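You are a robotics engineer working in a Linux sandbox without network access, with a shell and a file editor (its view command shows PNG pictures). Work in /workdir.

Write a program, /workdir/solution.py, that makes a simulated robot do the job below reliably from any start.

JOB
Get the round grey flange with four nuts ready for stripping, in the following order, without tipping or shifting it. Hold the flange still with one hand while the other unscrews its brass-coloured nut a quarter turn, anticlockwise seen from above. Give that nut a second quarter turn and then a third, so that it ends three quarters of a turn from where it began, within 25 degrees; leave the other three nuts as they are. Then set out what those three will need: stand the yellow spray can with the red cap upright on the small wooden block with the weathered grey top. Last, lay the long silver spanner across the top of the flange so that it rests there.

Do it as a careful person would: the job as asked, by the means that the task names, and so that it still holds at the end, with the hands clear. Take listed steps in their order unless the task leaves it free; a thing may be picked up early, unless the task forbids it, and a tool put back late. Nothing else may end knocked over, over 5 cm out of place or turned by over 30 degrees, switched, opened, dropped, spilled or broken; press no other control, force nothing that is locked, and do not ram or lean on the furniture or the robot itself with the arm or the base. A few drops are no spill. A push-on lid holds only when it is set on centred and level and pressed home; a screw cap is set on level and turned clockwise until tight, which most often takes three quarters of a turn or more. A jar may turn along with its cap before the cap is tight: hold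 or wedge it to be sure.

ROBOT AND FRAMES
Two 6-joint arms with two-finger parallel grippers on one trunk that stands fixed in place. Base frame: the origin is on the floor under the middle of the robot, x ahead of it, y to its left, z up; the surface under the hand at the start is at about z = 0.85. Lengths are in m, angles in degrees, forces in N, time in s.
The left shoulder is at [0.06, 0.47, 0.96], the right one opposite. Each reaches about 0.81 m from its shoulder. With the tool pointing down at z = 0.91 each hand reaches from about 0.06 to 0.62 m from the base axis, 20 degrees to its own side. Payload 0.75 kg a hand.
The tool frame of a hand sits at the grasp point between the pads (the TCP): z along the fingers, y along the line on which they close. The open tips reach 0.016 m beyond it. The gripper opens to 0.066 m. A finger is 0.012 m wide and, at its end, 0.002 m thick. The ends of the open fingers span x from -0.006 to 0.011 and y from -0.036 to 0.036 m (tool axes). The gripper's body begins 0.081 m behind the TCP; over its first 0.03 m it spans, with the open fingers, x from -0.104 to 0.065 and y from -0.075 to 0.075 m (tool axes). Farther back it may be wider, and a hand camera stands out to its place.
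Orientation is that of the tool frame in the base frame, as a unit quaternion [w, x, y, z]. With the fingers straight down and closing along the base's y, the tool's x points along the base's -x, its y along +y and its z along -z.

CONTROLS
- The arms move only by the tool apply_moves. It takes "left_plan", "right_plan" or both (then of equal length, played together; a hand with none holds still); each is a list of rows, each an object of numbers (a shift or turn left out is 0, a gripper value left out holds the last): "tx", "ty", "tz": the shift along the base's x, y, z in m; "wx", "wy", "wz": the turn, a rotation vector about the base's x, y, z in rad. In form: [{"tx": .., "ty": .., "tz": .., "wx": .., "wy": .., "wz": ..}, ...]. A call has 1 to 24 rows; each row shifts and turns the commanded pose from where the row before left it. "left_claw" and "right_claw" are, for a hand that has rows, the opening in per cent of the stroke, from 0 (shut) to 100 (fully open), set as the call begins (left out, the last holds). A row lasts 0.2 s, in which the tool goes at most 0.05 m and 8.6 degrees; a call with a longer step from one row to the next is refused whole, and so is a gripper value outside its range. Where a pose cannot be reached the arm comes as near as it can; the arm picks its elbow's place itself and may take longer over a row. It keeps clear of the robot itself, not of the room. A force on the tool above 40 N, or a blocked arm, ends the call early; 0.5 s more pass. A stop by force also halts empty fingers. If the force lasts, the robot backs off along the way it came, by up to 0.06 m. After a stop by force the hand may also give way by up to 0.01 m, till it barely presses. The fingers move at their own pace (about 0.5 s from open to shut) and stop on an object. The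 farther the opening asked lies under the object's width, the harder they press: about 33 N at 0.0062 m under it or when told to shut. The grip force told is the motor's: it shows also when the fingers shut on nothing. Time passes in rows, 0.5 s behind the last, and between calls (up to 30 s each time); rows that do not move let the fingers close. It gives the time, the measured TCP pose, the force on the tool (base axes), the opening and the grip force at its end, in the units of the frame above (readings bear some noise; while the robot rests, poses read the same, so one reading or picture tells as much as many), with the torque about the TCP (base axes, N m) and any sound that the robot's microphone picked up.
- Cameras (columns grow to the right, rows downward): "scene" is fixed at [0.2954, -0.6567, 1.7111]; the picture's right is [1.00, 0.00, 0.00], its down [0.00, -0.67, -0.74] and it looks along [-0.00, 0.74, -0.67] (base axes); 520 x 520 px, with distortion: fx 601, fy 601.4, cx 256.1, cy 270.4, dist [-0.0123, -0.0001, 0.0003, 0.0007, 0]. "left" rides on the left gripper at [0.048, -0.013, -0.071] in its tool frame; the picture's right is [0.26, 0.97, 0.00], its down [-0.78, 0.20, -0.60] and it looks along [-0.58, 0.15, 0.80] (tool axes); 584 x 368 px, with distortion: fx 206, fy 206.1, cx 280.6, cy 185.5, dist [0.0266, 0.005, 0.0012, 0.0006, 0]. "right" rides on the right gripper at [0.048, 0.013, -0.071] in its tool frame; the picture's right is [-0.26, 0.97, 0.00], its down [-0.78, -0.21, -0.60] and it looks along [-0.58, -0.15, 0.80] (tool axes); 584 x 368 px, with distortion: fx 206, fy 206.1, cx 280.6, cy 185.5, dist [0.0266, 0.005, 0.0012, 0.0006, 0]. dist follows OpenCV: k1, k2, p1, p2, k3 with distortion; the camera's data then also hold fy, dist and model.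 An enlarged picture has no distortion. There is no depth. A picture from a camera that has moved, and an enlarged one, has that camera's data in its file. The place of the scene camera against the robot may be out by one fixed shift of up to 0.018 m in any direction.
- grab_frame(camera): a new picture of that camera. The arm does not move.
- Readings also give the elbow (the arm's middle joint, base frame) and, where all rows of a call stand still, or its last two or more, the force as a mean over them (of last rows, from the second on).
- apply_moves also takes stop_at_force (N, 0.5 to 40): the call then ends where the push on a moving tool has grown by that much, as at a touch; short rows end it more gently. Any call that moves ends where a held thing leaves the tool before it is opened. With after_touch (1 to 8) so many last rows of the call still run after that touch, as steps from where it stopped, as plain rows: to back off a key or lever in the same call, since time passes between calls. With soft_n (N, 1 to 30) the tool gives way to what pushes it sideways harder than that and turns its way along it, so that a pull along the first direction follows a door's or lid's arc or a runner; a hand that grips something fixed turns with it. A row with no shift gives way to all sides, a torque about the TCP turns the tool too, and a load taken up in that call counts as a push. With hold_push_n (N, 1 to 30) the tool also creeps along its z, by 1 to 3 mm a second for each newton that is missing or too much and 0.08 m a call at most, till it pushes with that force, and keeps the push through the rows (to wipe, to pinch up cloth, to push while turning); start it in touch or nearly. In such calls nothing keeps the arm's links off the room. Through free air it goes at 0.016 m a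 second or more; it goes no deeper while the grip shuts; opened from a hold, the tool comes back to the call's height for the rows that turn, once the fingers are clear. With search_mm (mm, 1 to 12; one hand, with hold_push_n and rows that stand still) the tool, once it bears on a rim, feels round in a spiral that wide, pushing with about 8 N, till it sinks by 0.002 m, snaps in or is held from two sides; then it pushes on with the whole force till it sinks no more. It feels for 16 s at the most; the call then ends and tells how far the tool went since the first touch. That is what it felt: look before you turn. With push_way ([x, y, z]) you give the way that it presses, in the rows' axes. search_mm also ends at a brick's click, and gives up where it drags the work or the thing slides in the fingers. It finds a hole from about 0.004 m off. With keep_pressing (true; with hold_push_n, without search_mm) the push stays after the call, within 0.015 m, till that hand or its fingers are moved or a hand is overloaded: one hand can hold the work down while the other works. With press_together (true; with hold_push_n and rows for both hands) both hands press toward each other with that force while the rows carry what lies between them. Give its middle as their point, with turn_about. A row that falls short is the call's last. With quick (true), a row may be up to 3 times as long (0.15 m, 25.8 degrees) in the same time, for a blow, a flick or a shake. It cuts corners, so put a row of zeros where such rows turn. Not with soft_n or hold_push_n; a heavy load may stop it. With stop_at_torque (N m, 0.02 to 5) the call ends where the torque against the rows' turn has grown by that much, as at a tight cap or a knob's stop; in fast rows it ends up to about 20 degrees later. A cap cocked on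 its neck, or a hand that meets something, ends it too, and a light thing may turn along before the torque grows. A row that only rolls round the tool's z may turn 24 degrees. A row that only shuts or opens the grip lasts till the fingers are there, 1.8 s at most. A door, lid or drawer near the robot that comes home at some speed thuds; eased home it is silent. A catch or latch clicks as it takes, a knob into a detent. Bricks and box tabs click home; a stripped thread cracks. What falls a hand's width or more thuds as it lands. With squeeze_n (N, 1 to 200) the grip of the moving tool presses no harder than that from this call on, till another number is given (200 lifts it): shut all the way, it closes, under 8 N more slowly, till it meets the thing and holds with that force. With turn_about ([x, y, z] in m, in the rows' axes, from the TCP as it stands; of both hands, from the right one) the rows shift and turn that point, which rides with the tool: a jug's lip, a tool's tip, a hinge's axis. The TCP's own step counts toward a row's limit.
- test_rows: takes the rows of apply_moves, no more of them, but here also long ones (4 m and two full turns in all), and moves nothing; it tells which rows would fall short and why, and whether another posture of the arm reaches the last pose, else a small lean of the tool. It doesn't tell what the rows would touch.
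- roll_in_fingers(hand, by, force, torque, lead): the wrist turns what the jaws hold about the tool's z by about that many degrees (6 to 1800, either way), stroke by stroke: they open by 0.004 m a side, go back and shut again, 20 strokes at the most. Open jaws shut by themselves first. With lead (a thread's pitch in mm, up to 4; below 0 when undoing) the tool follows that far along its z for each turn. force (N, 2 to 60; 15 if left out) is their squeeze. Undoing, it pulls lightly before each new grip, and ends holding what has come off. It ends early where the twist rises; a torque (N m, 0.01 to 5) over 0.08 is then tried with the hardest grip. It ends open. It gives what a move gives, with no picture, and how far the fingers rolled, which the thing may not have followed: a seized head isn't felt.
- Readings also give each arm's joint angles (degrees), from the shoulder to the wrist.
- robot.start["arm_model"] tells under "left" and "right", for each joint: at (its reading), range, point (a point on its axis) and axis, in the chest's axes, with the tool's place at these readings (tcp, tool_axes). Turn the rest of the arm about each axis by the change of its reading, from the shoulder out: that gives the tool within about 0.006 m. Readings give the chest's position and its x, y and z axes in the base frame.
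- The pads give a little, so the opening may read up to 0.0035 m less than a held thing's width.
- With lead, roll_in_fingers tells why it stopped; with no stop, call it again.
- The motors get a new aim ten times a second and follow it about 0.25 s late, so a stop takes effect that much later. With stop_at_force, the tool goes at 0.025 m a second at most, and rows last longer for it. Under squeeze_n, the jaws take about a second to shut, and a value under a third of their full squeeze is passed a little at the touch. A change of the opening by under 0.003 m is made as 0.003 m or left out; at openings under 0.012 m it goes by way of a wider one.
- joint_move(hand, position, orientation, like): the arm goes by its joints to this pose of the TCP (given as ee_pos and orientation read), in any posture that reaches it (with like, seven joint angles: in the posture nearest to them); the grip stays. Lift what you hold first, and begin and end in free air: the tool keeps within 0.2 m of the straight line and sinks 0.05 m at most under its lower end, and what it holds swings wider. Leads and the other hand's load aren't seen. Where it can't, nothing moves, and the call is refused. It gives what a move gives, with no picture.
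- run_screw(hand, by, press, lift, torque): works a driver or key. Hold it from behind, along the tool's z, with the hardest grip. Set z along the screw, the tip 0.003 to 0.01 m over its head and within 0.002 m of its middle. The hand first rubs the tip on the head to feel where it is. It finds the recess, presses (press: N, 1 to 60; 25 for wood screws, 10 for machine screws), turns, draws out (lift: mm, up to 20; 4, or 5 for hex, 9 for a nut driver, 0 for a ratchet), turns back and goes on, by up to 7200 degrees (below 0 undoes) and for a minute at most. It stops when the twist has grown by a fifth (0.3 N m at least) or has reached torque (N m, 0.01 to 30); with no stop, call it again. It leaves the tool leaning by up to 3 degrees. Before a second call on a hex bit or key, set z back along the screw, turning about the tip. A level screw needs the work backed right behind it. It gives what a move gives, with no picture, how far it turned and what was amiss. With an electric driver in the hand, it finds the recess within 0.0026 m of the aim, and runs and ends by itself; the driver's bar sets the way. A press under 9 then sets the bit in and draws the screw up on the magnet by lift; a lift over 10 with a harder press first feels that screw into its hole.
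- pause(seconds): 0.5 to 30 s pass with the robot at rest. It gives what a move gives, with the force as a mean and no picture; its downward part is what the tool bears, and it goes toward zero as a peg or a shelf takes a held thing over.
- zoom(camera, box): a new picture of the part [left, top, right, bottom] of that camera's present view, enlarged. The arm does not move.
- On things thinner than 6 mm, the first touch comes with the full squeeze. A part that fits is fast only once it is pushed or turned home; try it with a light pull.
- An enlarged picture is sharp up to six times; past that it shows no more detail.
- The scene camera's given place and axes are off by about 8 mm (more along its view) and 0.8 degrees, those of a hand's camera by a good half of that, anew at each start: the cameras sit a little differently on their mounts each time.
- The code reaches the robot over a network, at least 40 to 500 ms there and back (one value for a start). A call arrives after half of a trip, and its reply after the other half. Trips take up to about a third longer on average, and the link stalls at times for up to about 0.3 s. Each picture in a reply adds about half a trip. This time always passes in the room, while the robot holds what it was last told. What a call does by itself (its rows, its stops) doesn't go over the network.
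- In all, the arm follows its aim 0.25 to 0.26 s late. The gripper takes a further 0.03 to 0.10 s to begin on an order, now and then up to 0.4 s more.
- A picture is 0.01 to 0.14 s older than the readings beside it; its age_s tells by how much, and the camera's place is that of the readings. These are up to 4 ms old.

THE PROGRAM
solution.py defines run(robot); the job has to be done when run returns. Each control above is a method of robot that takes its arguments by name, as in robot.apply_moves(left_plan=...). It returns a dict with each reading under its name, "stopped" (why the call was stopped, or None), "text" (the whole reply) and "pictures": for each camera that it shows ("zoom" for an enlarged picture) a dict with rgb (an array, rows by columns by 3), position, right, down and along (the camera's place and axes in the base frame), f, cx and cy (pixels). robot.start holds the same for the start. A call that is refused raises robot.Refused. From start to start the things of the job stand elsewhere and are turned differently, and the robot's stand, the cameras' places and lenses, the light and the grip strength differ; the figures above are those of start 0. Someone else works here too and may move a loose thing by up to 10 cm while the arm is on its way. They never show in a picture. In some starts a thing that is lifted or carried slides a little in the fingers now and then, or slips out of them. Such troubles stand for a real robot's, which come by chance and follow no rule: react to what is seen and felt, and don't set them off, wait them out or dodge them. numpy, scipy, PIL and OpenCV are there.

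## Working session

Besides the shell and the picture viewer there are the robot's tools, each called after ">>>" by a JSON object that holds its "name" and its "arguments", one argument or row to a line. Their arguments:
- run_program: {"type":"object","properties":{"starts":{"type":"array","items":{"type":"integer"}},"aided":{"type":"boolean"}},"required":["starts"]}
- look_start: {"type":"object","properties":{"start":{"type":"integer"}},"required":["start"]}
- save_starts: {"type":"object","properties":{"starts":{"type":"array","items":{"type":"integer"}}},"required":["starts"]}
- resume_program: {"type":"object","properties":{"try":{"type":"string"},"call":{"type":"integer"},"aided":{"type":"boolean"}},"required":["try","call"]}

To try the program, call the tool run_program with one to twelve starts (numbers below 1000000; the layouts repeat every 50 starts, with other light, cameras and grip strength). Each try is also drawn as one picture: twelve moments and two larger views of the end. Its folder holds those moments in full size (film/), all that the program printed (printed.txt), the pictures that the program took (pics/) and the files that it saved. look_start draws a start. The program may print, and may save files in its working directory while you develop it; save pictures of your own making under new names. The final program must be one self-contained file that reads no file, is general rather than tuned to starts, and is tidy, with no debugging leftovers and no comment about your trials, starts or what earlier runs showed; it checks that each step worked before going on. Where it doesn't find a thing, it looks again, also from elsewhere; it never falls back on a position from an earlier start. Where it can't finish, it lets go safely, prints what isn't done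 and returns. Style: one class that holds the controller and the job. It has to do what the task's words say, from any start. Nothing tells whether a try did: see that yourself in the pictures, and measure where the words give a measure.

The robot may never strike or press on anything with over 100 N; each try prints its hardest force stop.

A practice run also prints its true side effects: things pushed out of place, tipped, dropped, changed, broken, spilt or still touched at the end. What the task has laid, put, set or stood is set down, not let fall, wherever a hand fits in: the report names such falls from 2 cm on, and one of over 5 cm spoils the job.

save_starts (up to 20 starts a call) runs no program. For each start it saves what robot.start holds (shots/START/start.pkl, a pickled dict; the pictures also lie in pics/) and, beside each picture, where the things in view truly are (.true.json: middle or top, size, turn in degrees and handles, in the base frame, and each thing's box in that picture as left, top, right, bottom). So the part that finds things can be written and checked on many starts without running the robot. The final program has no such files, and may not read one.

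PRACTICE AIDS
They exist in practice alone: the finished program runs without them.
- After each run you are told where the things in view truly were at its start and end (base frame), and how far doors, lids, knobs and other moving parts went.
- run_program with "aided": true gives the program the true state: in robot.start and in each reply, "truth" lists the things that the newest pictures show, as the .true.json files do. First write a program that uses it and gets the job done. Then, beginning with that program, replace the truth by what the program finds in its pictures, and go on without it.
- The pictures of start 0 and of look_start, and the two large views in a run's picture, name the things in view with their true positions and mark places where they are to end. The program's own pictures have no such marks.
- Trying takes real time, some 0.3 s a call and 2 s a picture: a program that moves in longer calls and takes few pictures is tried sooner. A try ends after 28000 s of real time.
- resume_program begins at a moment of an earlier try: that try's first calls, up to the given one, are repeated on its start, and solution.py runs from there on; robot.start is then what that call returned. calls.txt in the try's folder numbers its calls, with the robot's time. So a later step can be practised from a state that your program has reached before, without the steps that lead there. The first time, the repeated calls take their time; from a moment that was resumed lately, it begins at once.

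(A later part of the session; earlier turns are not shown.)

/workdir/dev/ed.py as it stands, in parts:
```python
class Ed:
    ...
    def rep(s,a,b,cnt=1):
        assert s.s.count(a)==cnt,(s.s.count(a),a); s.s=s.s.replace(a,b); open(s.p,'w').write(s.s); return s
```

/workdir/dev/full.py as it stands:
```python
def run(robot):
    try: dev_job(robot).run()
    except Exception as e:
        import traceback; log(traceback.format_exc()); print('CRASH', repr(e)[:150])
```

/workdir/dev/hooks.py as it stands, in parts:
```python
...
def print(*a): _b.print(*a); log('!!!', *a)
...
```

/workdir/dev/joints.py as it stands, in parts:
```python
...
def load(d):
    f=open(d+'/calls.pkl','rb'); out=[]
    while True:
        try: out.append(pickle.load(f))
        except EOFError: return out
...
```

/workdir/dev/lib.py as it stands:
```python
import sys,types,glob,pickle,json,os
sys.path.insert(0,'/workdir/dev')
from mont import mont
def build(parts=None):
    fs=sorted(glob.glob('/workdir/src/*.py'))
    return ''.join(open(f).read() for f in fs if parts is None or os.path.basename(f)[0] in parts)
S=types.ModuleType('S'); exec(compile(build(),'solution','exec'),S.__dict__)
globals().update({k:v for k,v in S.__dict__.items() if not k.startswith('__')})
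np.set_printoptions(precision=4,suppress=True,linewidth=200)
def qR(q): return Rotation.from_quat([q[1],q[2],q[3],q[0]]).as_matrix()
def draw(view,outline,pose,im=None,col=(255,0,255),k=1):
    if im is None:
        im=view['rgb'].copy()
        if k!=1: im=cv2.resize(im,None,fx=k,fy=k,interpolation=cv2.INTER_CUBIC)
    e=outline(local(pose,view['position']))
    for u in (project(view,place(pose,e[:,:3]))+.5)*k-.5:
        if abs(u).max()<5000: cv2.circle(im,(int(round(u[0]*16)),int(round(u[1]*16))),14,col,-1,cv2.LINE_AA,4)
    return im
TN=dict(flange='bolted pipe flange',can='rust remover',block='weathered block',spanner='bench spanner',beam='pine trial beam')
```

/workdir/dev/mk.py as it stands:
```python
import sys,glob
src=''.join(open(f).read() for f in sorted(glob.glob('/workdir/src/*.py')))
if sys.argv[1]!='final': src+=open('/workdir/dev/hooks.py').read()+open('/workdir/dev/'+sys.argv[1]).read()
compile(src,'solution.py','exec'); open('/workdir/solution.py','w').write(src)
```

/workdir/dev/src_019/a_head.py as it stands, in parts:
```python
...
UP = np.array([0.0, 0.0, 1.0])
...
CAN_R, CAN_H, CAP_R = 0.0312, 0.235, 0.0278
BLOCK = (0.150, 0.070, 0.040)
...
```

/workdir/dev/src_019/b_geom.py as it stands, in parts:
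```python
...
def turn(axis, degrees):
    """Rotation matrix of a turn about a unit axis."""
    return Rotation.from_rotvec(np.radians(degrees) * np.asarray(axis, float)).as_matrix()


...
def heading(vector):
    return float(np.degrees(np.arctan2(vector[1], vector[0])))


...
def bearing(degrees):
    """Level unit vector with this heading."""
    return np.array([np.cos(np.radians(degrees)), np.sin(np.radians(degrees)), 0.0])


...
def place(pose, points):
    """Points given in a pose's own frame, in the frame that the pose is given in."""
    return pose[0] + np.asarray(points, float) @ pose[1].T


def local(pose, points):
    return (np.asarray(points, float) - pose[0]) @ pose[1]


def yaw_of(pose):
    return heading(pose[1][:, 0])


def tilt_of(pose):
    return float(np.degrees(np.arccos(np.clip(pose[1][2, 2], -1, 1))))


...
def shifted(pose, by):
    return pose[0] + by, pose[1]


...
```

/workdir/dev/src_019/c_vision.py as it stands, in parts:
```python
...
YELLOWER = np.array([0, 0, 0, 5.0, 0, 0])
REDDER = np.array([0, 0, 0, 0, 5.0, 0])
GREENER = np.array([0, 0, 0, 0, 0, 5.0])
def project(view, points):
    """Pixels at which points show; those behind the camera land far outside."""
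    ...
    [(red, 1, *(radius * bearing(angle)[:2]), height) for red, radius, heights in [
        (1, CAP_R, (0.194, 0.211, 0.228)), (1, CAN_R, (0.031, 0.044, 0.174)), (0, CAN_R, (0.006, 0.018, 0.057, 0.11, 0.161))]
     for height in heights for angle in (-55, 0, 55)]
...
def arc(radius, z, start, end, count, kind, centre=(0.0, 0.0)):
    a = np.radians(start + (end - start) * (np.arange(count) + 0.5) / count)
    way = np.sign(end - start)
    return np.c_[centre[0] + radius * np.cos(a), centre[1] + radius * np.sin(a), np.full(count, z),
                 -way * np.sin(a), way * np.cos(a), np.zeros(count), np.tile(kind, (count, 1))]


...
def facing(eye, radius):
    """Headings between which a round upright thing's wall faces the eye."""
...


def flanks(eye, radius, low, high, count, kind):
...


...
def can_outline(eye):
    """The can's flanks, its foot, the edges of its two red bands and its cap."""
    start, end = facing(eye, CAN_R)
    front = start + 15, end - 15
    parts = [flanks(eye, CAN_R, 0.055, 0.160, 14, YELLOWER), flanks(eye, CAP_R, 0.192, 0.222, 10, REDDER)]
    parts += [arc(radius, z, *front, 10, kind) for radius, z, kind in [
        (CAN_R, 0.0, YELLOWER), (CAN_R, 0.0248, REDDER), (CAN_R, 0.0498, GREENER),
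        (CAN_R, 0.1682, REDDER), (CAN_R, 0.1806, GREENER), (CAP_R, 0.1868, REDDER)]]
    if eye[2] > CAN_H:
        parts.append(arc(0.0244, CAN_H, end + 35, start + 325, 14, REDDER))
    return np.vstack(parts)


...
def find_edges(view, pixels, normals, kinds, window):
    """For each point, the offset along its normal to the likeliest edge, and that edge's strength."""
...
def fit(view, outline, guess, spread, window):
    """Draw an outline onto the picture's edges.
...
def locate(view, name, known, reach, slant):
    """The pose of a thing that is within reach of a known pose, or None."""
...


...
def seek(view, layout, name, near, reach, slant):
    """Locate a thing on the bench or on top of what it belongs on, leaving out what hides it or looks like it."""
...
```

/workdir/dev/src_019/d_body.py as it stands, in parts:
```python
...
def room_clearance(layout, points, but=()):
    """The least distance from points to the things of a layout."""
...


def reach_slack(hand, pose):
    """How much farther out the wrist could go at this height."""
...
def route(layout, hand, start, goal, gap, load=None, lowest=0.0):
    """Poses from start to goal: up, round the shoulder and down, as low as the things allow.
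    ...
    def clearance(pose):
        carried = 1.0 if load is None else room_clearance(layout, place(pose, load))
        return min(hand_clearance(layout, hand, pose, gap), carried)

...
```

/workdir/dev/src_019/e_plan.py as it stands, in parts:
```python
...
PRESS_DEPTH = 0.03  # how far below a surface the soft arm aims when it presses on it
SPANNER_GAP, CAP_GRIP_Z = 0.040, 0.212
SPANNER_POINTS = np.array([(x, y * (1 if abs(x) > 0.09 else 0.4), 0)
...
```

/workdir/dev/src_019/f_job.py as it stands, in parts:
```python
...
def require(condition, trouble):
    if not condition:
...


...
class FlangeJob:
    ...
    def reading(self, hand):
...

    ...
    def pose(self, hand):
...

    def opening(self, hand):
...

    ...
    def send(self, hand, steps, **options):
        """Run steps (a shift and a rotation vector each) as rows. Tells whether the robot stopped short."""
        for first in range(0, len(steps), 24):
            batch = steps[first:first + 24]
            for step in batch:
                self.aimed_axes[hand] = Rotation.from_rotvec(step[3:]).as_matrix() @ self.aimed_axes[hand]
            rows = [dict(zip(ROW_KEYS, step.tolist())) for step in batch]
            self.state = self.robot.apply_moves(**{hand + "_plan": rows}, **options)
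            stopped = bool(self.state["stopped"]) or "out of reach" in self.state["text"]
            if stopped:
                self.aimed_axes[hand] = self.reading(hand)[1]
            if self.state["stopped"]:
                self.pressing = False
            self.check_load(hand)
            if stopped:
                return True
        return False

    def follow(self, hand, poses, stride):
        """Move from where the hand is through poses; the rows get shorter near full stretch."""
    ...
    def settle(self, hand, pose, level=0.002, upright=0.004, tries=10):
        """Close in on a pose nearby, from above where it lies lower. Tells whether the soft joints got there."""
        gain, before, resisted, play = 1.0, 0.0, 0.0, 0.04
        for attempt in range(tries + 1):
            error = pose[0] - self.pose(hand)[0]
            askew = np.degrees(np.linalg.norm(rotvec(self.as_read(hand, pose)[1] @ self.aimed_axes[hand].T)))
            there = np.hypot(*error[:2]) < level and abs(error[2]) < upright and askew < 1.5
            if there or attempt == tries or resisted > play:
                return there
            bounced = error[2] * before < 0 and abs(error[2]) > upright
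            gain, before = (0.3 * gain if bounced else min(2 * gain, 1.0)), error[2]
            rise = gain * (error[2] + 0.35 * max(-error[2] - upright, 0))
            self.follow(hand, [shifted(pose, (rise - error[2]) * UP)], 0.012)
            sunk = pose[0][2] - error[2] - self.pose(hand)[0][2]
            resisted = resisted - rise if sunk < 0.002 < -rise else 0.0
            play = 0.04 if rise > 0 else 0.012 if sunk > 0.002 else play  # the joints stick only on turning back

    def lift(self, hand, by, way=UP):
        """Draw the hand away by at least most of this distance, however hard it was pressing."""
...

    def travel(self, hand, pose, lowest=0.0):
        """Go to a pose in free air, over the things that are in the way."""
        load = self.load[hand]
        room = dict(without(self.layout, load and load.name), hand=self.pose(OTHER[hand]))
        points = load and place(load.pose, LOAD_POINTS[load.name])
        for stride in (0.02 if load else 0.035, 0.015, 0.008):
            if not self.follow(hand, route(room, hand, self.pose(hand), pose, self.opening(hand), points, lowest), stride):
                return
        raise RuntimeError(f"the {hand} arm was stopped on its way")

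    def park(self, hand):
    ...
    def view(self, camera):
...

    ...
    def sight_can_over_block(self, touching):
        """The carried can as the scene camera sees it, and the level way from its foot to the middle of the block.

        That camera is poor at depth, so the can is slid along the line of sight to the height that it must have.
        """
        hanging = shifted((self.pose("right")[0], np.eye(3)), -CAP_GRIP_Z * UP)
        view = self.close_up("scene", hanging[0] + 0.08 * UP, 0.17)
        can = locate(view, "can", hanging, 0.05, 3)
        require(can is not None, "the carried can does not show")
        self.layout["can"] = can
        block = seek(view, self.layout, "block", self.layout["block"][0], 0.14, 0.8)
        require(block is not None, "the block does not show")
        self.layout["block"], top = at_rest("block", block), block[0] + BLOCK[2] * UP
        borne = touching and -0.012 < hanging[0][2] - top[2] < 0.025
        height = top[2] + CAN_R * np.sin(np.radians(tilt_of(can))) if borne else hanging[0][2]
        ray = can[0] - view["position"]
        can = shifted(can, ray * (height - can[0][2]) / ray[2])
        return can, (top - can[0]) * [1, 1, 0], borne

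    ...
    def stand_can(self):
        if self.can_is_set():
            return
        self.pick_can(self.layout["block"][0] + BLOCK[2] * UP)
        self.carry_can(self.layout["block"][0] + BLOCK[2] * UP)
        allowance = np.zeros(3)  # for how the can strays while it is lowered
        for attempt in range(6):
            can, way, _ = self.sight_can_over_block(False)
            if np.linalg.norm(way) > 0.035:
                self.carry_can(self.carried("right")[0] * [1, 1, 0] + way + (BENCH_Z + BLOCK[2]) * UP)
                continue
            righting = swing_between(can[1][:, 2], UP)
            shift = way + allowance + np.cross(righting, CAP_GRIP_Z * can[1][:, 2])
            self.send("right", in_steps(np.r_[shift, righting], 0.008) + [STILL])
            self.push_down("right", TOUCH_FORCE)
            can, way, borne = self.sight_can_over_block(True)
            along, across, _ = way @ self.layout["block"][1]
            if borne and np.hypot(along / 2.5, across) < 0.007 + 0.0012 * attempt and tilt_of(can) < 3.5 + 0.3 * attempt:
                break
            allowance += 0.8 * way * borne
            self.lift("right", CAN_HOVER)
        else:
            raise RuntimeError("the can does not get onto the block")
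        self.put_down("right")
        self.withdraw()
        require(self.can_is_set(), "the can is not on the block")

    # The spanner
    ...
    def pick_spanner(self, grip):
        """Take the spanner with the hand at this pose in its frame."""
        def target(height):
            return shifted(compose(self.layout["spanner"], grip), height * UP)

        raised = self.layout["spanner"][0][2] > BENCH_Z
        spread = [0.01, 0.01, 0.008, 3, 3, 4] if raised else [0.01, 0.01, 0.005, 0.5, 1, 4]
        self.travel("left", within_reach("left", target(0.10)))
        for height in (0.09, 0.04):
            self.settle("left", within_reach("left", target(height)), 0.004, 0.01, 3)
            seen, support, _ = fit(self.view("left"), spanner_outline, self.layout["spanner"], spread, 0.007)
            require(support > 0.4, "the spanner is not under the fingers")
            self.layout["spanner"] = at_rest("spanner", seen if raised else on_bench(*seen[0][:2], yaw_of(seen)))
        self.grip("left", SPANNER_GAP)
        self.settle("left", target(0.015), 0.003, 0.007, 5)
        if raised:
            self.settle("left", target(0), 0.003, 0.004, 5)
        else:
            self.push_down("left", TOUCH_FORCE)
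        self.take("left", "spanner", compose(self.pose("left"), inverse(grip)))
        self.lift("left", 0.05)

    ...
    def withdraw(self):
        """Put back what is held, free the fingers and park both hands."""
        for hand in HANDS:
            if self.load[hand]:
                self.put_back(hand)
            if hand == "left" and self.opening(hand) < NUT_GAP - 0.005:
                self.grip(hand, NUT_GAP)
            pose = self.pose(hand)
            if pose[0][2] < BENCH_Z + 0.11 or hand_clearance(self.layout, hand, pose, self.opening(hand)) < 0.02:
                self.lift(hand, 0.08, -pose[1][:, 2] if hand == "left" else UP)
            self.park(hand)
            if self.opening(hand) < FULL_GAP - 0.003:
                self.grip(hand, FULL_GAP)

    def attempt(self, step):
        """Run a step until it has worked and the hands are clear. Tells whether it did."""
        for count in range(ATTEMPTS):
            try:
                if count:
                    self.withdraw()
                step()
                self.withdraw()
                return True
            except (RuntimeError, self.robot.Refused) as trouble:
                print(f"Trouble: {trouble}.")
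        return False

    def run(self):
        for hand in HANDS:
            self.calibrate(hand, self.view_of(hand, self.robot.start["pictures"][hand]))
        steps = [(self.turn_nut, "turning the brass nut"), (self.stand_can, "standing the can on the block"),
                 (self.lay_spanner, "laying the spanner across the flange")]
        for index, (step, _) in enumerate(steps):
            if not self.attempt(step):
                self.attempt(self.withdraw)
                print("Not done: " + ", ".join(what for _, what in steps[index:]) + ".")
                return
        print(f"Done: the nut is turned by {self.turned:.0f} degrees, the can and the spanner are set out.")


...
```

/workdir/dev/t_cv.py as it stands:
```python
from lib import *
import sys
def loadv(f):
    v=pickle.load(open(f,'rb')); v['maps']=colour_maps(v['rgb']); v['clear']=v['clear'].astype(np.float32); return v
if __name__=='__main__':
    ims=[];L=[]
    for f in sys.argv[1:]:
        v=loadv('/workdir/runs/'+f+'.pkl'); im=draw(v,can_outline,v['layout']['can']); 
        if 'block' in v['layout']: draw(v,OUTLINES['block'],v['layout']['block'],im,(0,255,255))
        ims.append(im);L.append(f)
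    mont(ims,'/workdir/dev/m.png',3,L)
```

View /workdir/dev/m.png

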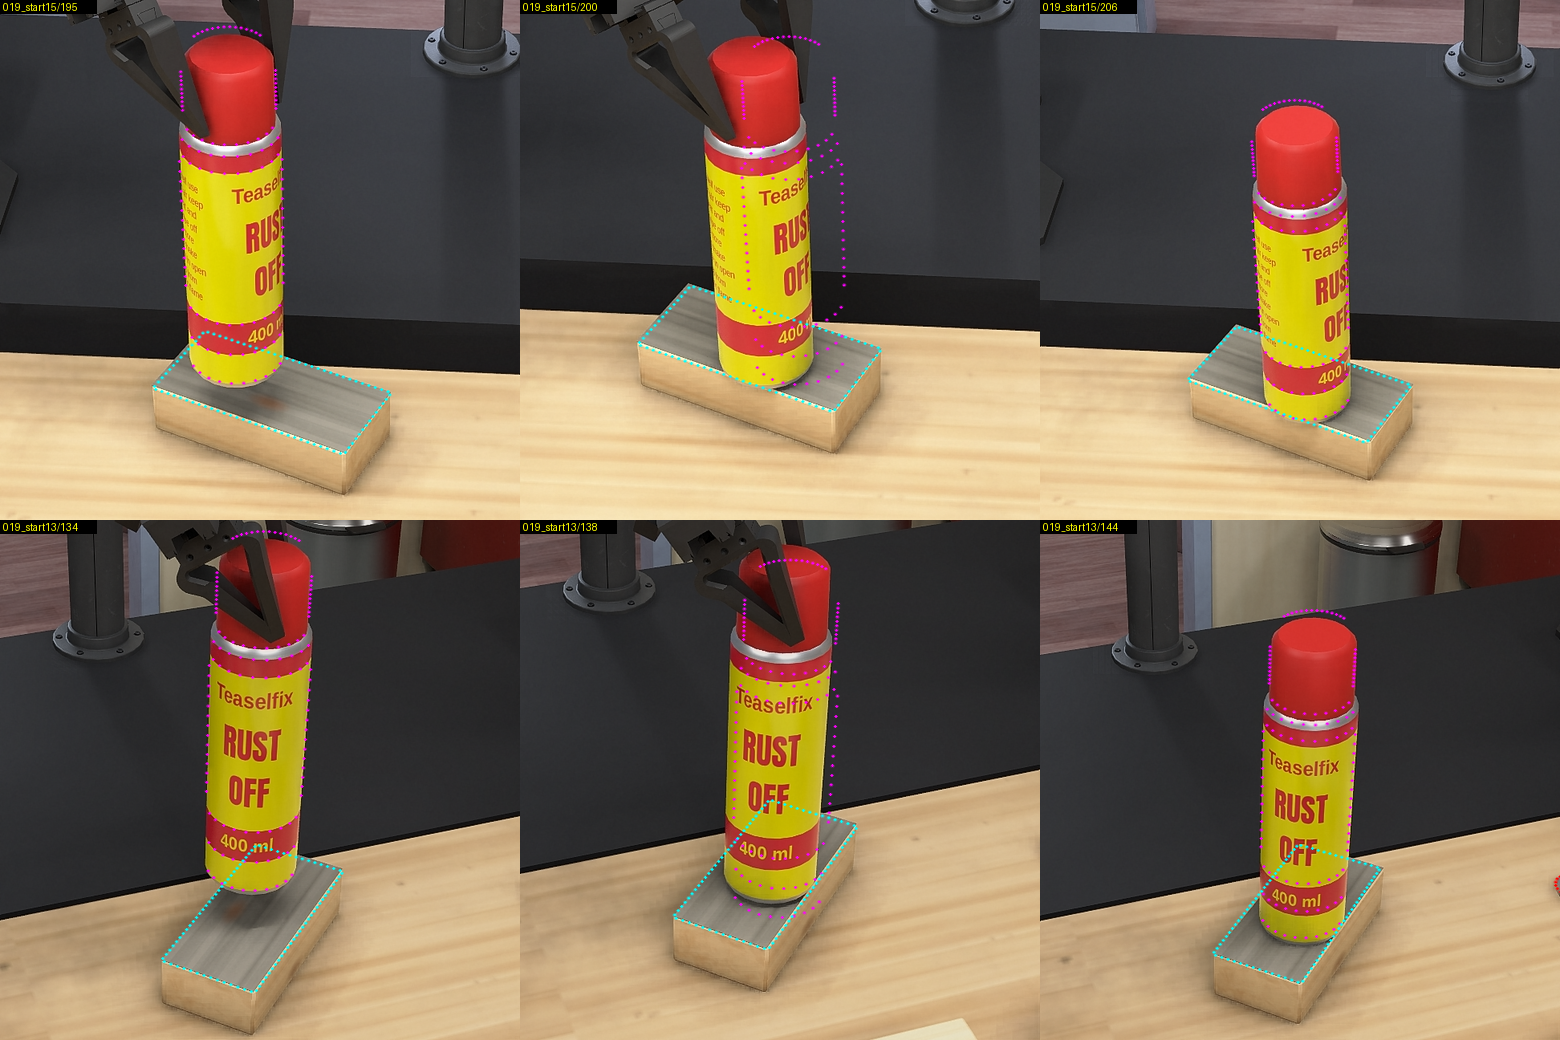

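```bash
cd /workdir/dev; cat > t_bias.py <<'E'
from t_cv import *
for run in sorted(glob.glob('/workdir/runs/01[4-9]*')):
    fs=sorted(glob.glob(run+'/v*_scene.pkl'))
    for f in fs:
        v=pickle.load(open(f,'rb')); T=v['truth']
        if 'rust remover' not in T or v['f']<900: continue
        c=np.array(T['rust remover']['centre']); b=np.array(T['weathered block']['centre'])
        if abs(c[2]-1.008)>0.0006 or T['rust remover']['tilt'] or np.linalg.norm(v['tools']['right'][0]-c)<0.3 or 'can' not in v['layout']: continue
        if np.linalg.norm(project(v,c)-260)>120: continue
        v=loadv(f); lay=v['layout']
        can=locate(v,'can',lay['can'],0.05,3); lay['can']=can
        block=seek(v,lay,'block',lay['block'][0],0.14,0.8); top=block[0]+BLOCK[2]*UP
        ray=can[0]-v['position']; foot=can[0]+ray*(top[2]-can[0][2])/ray[2]
        d=bearing(heading(ray)); s=np.cross(UP,d)
        e=(foot-top)-(c-b)
        print(f[14:],'cam',v['position'].round(2),'err depth %.1f side %.1f'%(e@d*1000,e@s*1000),'dz can-block %.1f'%((can[0][2]-top[2])*1000),'tilt %.1f'%tilt_of(can),'block z %.1f'%(block[0][2]*1000),'true off',((c-b)[:2]@turn(UP,T['weathered block']['yaw'])[:2,:2]*1000).round(), T['rust remover']['size'], T['weathered block']['size'])
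E
OMP_NUM_THREADS=1 python3 t_bias.py
```

```text
014_start0/v248_scene.pkl cam [ 0.29 -0.66  1.71] err depth 3.1 side 0.3 dz can-block -16.6 tilt 0.6 block z 849.0 true off [-1.  1.] [0.06, 0.06, 0.235] [0.15, 0.07, 0.04]
014_start11/v165_scene.pkl cam [ 0.89 -0.53  1.61] err depth 5.6 side -0.1 dz can-block -6.8 tilt 0.2 block z 850.2 true off [ 0. -1.] [0.06, 0.06, 0.235] [0.15, 0.07, 0.04]
014_start14/v307_scene.pkl cam [ 0.74 -0.63  1.47] err depth 8.2 side -0.2 dz can-block -3.3 tilt 0.6 block z 850.6 true off [ 0. -6.] [0.06, 0.06, 0.235] [0.15, 0.07, 0.04]
014_start17/v176_scene.pkl cam [ 0.71 -0.52  1.57] err depth 5.2 side -0.9 dz can-block -7.5 tilt 0.1 block z 851.8 true off [ 2. -4.] [0.06, 0.06, 0.235] [0.15, 0.07, 0.04]
014_start5/v179_scene.pkl cam [1.07 0.11 1.72] err depth 7.7 side -0.2 dz can-block 11.7 tilt 1.4 block z 850.7 true off [-3. -6.] [0.06, 0.06, 0.235] [0.15, 0.07, 0.04]
014_start8/v179_scene.pkl cam [1.01 0.2  1.79] err depth 4.6 side 0.4 dz can-block -8.7 tilt 0.2 block z 849.1 true off [-1.  0.] [0.06, 0.06, 0.235] [0.15, 0.07, 0.04]
015_start11/v155_scene.pkl cam [ 0.89 -0.53  1.61] err depth 6.3 side -0.2 dz can-block -6.4 tilt 0.1 block z 850.3 true off [ 0. -1.] [0.06, 0.06, 0.235] [0.15, 0.07, 0.04]
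015_start14/v215_scene.pkl cam [ 0.74 -0.63  1.47] err depth 7.4 side 0.1 dz can-block -3.1 tilt 0.6 block z 850.8 true off [ 4. -7.] [0.06, 0.06, 0.235] [0.15, 0.07, 0.04]
015_start17/v197_scene.pkl cam [ 0.71 -0.52  1.57] err depth 5.5 side -0.1 dz can-block -6.9 tilt 0.1 block z 851.6 true off [ 1. -4.] [0.06, 0.06, 0.235] [0.15, 0.07, 0.04]
015_start5/v176_scene.pkl cam [1.07 0.11 1.72] err depth 8.0 side -0.4 dz can-block 17.4 tilt 1.7 block z 850.6 true off [-6. -4.] [0.06, 0.06, 0.235] [0.15, 0.07, 0.04]
015_start7/v158_scene.pkl cam [ 0.68 -0.68  1.92] err depth 3.2 side 0.6 dz can-block -18.1 tilt 0.7 block z 848.0 true off [ 3. -1.] [0.06, 0.06, 0.235] [0.15, 0.07, 0.04]
016_start11/v164_scene.pkl cam [ 0.89 -0.53  1.61] err depth 6.4 side -0.5 dz can-block -6.7 tilt 0.1 block z 850.3 true off [ 3. -5.] [0.06, 0.06, 0.235] [0.15, 0.07, 0.04]
016_start14/v225_scene.pkl cam [ 0.74 -0.63  1.47] err depth 8.0 side -0.2 dz can-block -2.9 tilt 0.7 block z 850.7 true off [-0. -7.] [0.06, 0.06, 0.235] [0.15, 0.07, 0.04]
016_start17/v209_scene.pkl cam [ 0.71 -0.52  1.57] err depth 5.1 side -0.2 dz can-block -7.4 tilt 0.2 block z 851.6 true off [ 1. -2.] [0.06, 0.06, 0.235] [0.15, 0.07, 0.04]
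016_start6/v229_scene.pkl cam [ 0.35 -0.57  1.8 ] err depth 3.2 side -0.0 dz can-block -13.8 tilt 0.7 block z 849.0 true off [4. 0.] [0.06, 0.06, 0.235] [0.15, 0.07, 0.04]
019_start12/v184_scene.pkl cam [0.94 0.51 2.11] err depth 3.5 side -1.2 dz can-block -7.1 tilt 0.5 block z 851.0 true off [-3.  4.] [0.06, 0.06, 0.235] [0.15, 0.07, 0.04]
019_start13/v144_scene.pkl cam [ 1.06 -0.34  1.55] err depth 6.3 side 0.5 dz can-block -5.2 tilt 0.4 block z 850.8 true off [12.  5.] [0.06, 0.06, 0.235] [0.15, 0.07, 0.04]
019_start15/v206_scene.pkl cam [1.37 0.01 1.8 ] err depth 8.6 side 0.1 dz can-block 13.5 tilt 2.2 block z 850.3 true off [ 13. -13.] [0.06, 0.06, 0.235] [0.15, 0.07, 0.04]
019_start18/v172_scene.pkl cam [ 0.68 -0.7   1.54] err depth 6.9 side 0.1 dz can-block -8.9 tilt 1.3 block z 848.0 true off [-5.  2.] [0.06, 0.06, 0.235] [0.15, 0.07, 0.04]Traceback (most recent call last):
  File "/workdir/dev/t_bias.py", line 12, in <module>
    block=seek(v,lay,'block',lay['block'][0],0.14,0.8); top=block[0]+BLOCK[2]*UP
                                                            ~~~~~^^^
TypeError: 'NoneType' object is not subscriptable
```

```bash
cd /workdir/dev; cat > t_bias.py <<'E'
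from t_cv import *
views=[]
for run in sorted(glob.glob('/workdir/runs/01[4-9]*')):
    for f in sorted(glob.glob(run+'/v*_scene.pkl')):
        v=pickle.load(open(f,'rb')); T=v['truth']
        if 'rust remover' not in T or v['f']<900: continue
        c=np.array(T['rust remover']['centre']); b=np.array(T['weathered block']['centre'])
        if abs(c[2]-1.008)>0.0006 or T['rust remover']['tilt'] or np.linalg.norm(v['tools']['right'][0]-c)<0.3 or 'can' not in v['layout']: continue
        if np.linalg.norm(project(v,c)-260)>120: continue
        v=loadv(f); lay=v['layout']
        block=seek(v,lay,'block',lay['block'][0],0.14,0.8)
        if block is None: print('NO BLOCK',f); continue
        can=(block[0]+block[1]@turn(UP,-yaw_of(block))@((c-b)*[1,1,0]+BLOCK[2]*UP), block[1])
        eye=local(can,v['position']); s,e=facing(eye,CAN_R); out=[]
        # height offset of each arc, radius offset of flanks
        for r,z,k,a,b2 in [(CAN_R,0.0,YELLOWER,s+50,e-50),(CAN_R,0.0248,REDDER,s+50,e-50),(CAN_R,0.0498,GREENER,s+50,e-50),(CAN_R,0.1682,REDDER,s+50,e-50),(CAN_R,0.1806,GREENER,s+50,e-50),(CAP_R,0.1868,REDDER,s+50,e-50),(0.0244,CAN_H,REDDER,e+50,s+310)]:
            E=arc(r,z+0.003*(z<0.23),a,b2,12,k); px=project(v,place(can,E[:,:3])); al=project(v,place(can,E[:,:3]+1e-4*E[:,3:6]))-px
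            n=al[:,::-1]*[-1,1]/np.linalg.norm(al,axis=1,keepdims=True); off,st=find_edges(v,px,n,E[:,6:],5.0)
            dz=((project(v,place(can,E[:,:3]+1e-3*UP))-px)*n).sum(1)
            out.append(np.median(off/dz)+3*(z<0.23))
        views.append(out); print(f[14:27],np.round(out,1))
print(np.median(views,0))
E
OMP_NUM_THREADS=1 python3 t_bias.py
```

```text
014_start0/v2 [5.9 6.2 5.7 5.  4.6 4.6 0.7]
014_start11/v [5.7 5.8 5.6 3.9 3.8 3.4 1.7]
014_start14/v [7.  6.7 6.7 4.4 4.3 3.7 2.6]
014_start17/v [6.5 6.3 5.7 3.5 3.  2.9 0.9]
014_start5/v1 [6.9 6.9 6.7 5.5 5.2 4.8 2.8]
014_start8/v1 [7.  7.  7.1 5.9 5.9 5.3 3. ]
015_start11/v [6.3 6.2 6.  4.1 3.9 3.4 1.9]
015_start14/v [6.7 6.5 6.5 4.4 4.2 3.7 2.5]
015_start17/v [7.2 6.8 6.3 4.1 3.8 3.5 1.5]
015_start5/v1 [6.7 7.  6.8 5.8 5.6 5.4 3.1]
015_start7/v1 [ 6.4  6.4  5.5  4.4  3.9  3.9 -0.2]
016_start11/v [6.4 6.4 6.1 4.4 4.1 3.8 2.1]
016_start14/v [7.  6.7 6.7 4.5 4.3 3.9 2.6]
016_start17/v [6.6 6.5 6.  3.9 3.6 3.3 1.3]
016_start6/v2 [6.1 6.3 6.4 5.8 5.8 5.3 2.1]
019_start12/v [6.8 7.  6.4 5.9 5.2 5.  3.3]
019_start13/v [5.7 5.6 5.5 3.3 3.2 2.8 1.5]
019_start15/v [6.9 6.7 6.6 4.8 4.6 4.4 2.7]
019_start18/v [ 6.3  5.9  5.7  2.5  2.4  1.8 -0.4]
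NO BLOCK /workdir/runs/019_start18/v174_scene.pkl
019_start20/v [7.  6.7 6.3 4.4 4.2 4.  0.2]
019_start22/v [7.5 7.1 6.7 4.  3.7 3.2 1.3]
019_start9/v1 [7.7 7.4 6.2 3.3 2.8 2.5 1.5]
[6.7429 6.5846 6.3052 4.3955 4.166  3.7608 1.7889]
```

```bash
cd /workdir; cat dev/ed.py; cat > /tmp/e.py <<'E'
import sys; sys.path.insert(0,'/workdir/dev')
from ed import Ed
e=Ed('src/c_vision.py')
e.rep("(1, CAP_R, (0.194, 0.211, 0.228)), (1, CAN_R, (0.031, 0.044, 0.174)), (0, CAN_R, (0.006, 0.018, 0.057, 0.11, 0.161))]",
      "(1, CAP_R, (0.197, 0.213, 0.229)), (1, CAN_R, (0.037, 0.050, 0.178)), (0, CAN_R, (0.012, 0.024, 0.063, 0.115, 0.165))]")
e.rep("flanks(eye, CAN_R, 0.055, 0.160, 14, YELLOWER), flanks(eye, CAP_R, 0.192, 0.222, 10, REDDER)","flanks(eye, CAN_R, 0.061, 0.164, 14, YELLOWER), flanks(eye, CAP_R, 0.196, 0.225, 10, REDDER)")
e.rep("""        (CAN_R, 0.0, YELLOWER), (CAN_R, 0.0248, REDDER), (CAN_R, 0.0498, GREENER),
        (CAN_R, 0.1682, REDDER), (CAN_R, 0.1806, GREENER), (CAP_R, 0.1868, REDDER)]]""",
"""        (CAN_R, 0.0064, YELLOWER), (CAN_R, 0.0311, REDDER), (CAN_R, 0.0559, GREENER),
        (CAN_R, 0.1726, REDDER), (CAN_R, 0.1848, GREENER), (CAP_R, 0.1906, REDDER)]]""")
e.rep("arc(0.0244, CAN_H,","arc(0.0258, CAN_H,")
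e.rep("The can's flanks, its foot, the edges of its two red bands and its cap.","The can's flanks, the edges of its label and of the two red bands on it, and its cap.")
e=Ed('src/e_plan.py')
e.rep("0.040, 0.212","0.040, 0.216")
e=Ed('src/d_body.py')
e.rep("room_clearance(layout, place(pose, load))\n","room_clearance(layout, place(pose, load)) + 0.012\n")
e=Ed('src/f_job.py')
e.rep("-0.012 < hanging[0][2] - top[2] < 0.025","abs(hanging[0][2] - top[2]) < 0.022")
e.rep("""            seen, support, _ = fit(self.view("left"), spanner_outline, self.layout["spanner"], spread, 0.007)
""","""            view, known = self.view("left"), self.layout["spanner"]
            fits = [fit(view, spanner_outline, shifted(known, aside * known[1][:, 1]), spread, 0.007)
                    for aside in (0, -0.012, 0.012, -0.024, 0.024)]
            seen, support, _ = max(fits, key=lambda result: result[1])
""")
e.rep("""            if there or attempt == tries or resisted > play:
                return there
""","""            bearing_down = error[2] < 0 and self.state[hand + "_force"][2] > 20
            if there or attempt == tries or resisted > play or bearing_down:
                return there
""")
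e.rep("""        for stride in (0.02 if load else 0.035, 0.015, 0.008):
            if not self.follow(hand, route(room, hand, self.pose(hand), pose, self.opening(hand), points, lowest), stride):
                return
        raise RuntimeError(f"the {hand} arm was stopped on its way")
""","""        stride, stops = 0.02 if load else 0.035, 0.0
        while self.follow(hand, route(room, hand, self.pose(hand), pose, self.opening(hand), points, lowest), stride):
            stretched = reach_slack(hand, self.reading(hand)) < 0.025  # here the joints' friction reads as a large force
            stride, stops = 0.012, stops + (0.2 if stretched else 1)
            require(stops < 3, f"the {hand} arm was stopped on its way")
""")
e.rep("""                self.lift(hand, 0.08, -pose[1][:, 2] if hand == "left" else UP)
""","""                self.lift(hand, *((0.08, -pose[1][:, 2]) if hand == "left" else (0.04, UP)))
""")
e.rep('''        """Run a step until it has worked and the hands are clear. Tells whether it did."""''','''        """Run a step, afresh after each trouble, until it has worked. Tells whether it did."""''')
e.rep("""                step()
                self.withdraw()
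                return True""","""                step()
                return True""")
e.rep("""            if not self.attempt(step):
                self.attempt(self.withdraw)
                print("Not done: " + ", ".join(what for _, what in steps[index:]) + ".")
                return
""","""            done, clear = self.attempt(step), self.attempt(self.withdraw)
            if not (done and clear):
                undone = [what for _, what in steps[index + done:]] + ([] if clear else ["drawing the hands clear"])
                print(f"Not done: {', '.join(undone)}.")
                return
""")
E
python3 /tmp/e.py; cd dev; sed -i 's/^        out.append.*//' /dev/null; cat > t_b2.py <<'E'
from t_cv import *
for run in sorted(glob.glob('/workdir/runs/01[69]*')):
    for f in sorted(glob.glob(run+'/v*_scene.pkl')):
        v=pickle.load(open(f,'rb')); T=v['truth']
        if 'rust remover' not in T or v['f']<900: continue
        c=np.array(T['rust remover']['centre']); b=np.array(T['weathered block']['centre'])
        if abs(c[2]-1.008)>0.0006 or T['rust remover']['tilt'] or np.linalg.norm(v['tools']['right'][0]-c)<0.3 or 'can' not in v['layout']: continue
        if np.linalg.norm(project(v,c)-260)>120: continue
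        v=loadv(f); lay=v['layout']
        can=locate(v,'can',lay['can'],0.05,3); lay['can']=can
        block=seek(v,lay,'block',lay['block'][0],0.14,0.8)
        if block is None: continue
        top=block[0]+BLOCK[2]*UP
        ray=can[0]-v['position']; foot=can[0]+ray*(top[2]-can[0][2])/ray[2]
        d=bearing(heading(ray)); s=np.cross(UP,d)
        e=(foot-top)-(c-b)
        print(f[14:],'err depth %.1f side %.1f'%(e@d*1000,e@s*1000),'dz can-block %.1f'%((can[0][2]-top[2])*1000),'tilt %.1f'%tilt_of(can))
E
OMP_NUM_THREADS=1 python3 t_b2.py
```

```text
class Ed:
    def __init__(s,p): s.p='/workdir/'+p; s.s=open(s.p).read()
    def rep(s,a,b,cnt=1):
        assert s.s.count(a)==cnt,(s.s.count(a),a); s.s=s.s.replace(a,b); open(s.p,'w').write(s.s); return s
016_start11/v164_scene.pkl err depth 0.3 side -0.6 dz can-block 1.9 tilt 0.5
016_start14/v225_scene.pkl err depth 1.4 side -0.9 dz can-block 5.9 tilt 1.9
016_start17/v209_scene.pkl err depth 0.2 side 0.1 dz can-block 0.9 tilt 0.4
016_start6/v229_scene.pkl err depth -1.1 side 0.3 dz can-block -6.7 tilt 0.8
019_start12/v184_scene.pkl err depth -0.1 side -1.3 dz can-block 4.1 tilt 0.5
019_start13/v144_scene.pkl err depth 0.1 side 0.6 dz can-block 6.6 tilt 1.6
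019_start15/v206_scene.pkl err depth 0.8 side 0.1 dz can-block 8.1 tilt 1.4
019_start18/v172_scene.pkl err depth 0.9 side -0.5 dz can-block 1.6 tilt 1.9
019_start20/v175_scene.pkl err depth -0.1 side -0.5 dz can-block -7.2 tilt 1.2
019_start22/v159_scene.pkl err depth 1.0 side 0.1 dz can-block 0.2 tilt 0.8
019_start9/v167_scene.pkl err depth 0.9 side 0.3 dz can-block 3.5 tilt 0.8sed: couldn't edit /dev/null: not a regular file
```

```bash
cd /workdir/dev; cat > t_bias.py <<'E'
from t_cv import *
import itertools
data=[]
for run in sorted(glob.glob('/workdir/runs/01[569]*')):
    for f in sorted(glob.glob(run+'/v*_scene.pkl')):
        v=pickle.load(open(f,'rb')); T=v['truth']
        if 'rust remover' not in T or v['f']<900: continue
        c=np.array(T['rust remover']['centre']); b=np.array(T['weathered block']['centre'])
        if abs(c[2]-1.008)>0.0006 or T['rust remover']['tilt'] or np.linalg.norm(v['tools']['right'][0]-c)<0.3 or 'can' not in v['layout']: continue
        if np.linalg.norm(project(v,c)-260)>120: continue
        v=loadv(f); lay=v['layout']
        block=seek(v,lay,'block',lay['block'][0],0.14,0.8)
        if block is None: continue
        can=(block[0]+((c-b)*[1,1,0]+BLOCK[2]*UP), np.eye(3))
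        eye=local(can,v['position']); out=[]
        for r,lo,hi,k in [(CAN_R,0.010,0.028,YELLOWER),(CAN_R,0.061,0.10,YELLOWER),(CAN_R,0.125,0.164,YELLOWER),(CAP_R,0.196,0.21,REDDER),(CAP_R,0.21,0.225,REDDER)]:
            E=flanks(eye,r,lo,hi,8,k); px=project(v,place(can,E[:,:3])); al=project(v,place(can,E[:,:3]+1e-4*E[:,3:6]))-px
            n=al[:,::-1]*[-1,1]/np.linalg.norm(al,axis=1,keepdims=True); off,st=find_edges(v,px,n,E[:,6:],4.0)
            dr=((project(v,place(can,E[:,:3]*[1+0.001/r,1+0.001/r,1]))-px)*n).sum(1)
            out.append((np.median((off/dr)[:8])+np.median((off/dr)[8:]))/2)
        p,s,_=fit(v,can_outline,can,[0.02,0.02,0.012,3,3,0.01],0.005); d=bearing(heading(can[0]-v['position']))
        lean=np.degrees([p[1][:,2]@d,p[1][:,2]@np.cross(UP,d)])
        data.append(out+list(lean)); print(f[14:27],np.round(out,1),'lean away/side',lean.round(1),'sup %.2f'%s, 'elev %.0f'%np.degrees(np.arctan2(eye[2],np.hypot(*eye[:2]))))
print(np.median(data,0))
E
OMP_NUM_THREADS=1 python3 t_bias.py
```

```text
015_start11/v [-0.3 -0.6  0.5  0.2 -0. ] lean away/side [-0.4 -0. ] sup 0.98 elev 42
015_start14/v [-0.8 -0.5 -0.4  0.4  0.3] lean away/side [-1.8 -0. ] sup 0.97 elev 38
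015_start17/v [-0.4 -0.7  0.1 -0.5  0.2] lean away/side [-0.5 -0.3] sup 0.92 elev 49
015_start5/v1 [-0.   1.   0.7  0.4  0.1] lean away/side [-0.3 -0.6] sup 0.98 elev 46
015_start7/v1 [-0.3  0.2 -0.6 -0.6 -1. ] lean away/side [0.6 0.6] sup 0.99 elev 57
016_start11/v [-0.1 -0.6 -0.3  0.3  0. ] lean away/side [-0.7 -0. ] sup 0.95 elev 43
016_start14/v [-0.7 -0.4 -0.4  0.2  0.2] lean away/side [-1.8 -0. ] sup 0.97 elev 38
016_start17/v [-0.6 -0.7  0.1 -0.5  0.2] lean away/side [-0.5 -0.3] sup 0.93 elev 49
016_start6/v2 [-0.2 -0.3 -2.4 -0.5 -0.7] lean away/side [ 0.5 -0.5] sup 0.95 elev 54
019_start12/v [ 0.2  0.4 -0.1 -0.2  0.2] lean away/side [-0.5 -0.1] sup 0.88 elev 57
019_start13/v [-0.7  1.   1.   0.4  0.2] lean away/side [-1.6 -0.2] sup 0.98 elev 39
019_start15/v [-0.3  1.2  0.7  0.4  0.1] lean away/side [-1.2 -0.6] sup 0.98 elev 41
019_start18/v [-1.   0.2 -0.4 -0.4 -0.6] lean away/side [-1.5  1.1] sup 0.91 elev 40
019_start20/v [-0.2 -1.7 -0.7 -0.7 -1. ] lean away/side [ 0.8 -0.8] sup 0.95 elev 57
019_start22/v [-0.4 -0.7  0.   0.2 -0. ] lean away/side [-0.8  0.3] sup 0.98 elev 47
019_start9/v1 [-0.8 -2.1 -0.6  0.   0.1] lean away/side [-0.7 -0.5] sup 0.93 elev 61
[-0.3849 -0.4454 -0.2087  0.0944  0.13   -0.6077 -0.1377]
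```

```bash
cd /workdir; python3 dev/mk.py full.py; cat dev/sum.py
```

```text
import sys,glob,re,pickle,numpy as np
for d in sorted(glob.glob(f'/workdir/runs/{sys.argv[1]}_start*'),key=lambda d:int(d.split('start')[1])):
    L=open(d+'/log.txt').read()
    print(d.split('/')[-1],'strokes',L.count('== stroke'),'stops',L.count('    stopped in'),'oor',L.count('out of reach'),'aside',L.count('== set_can_aside'),'|',' '.join(re.findall(r'tip r (\[.*?\])',L)),'|',' '.join(re.findall(r'slope (\S+) in spanner_lies',L)),' '.join(re.findall(r"'tilt': ([^}]*)",L)))
```

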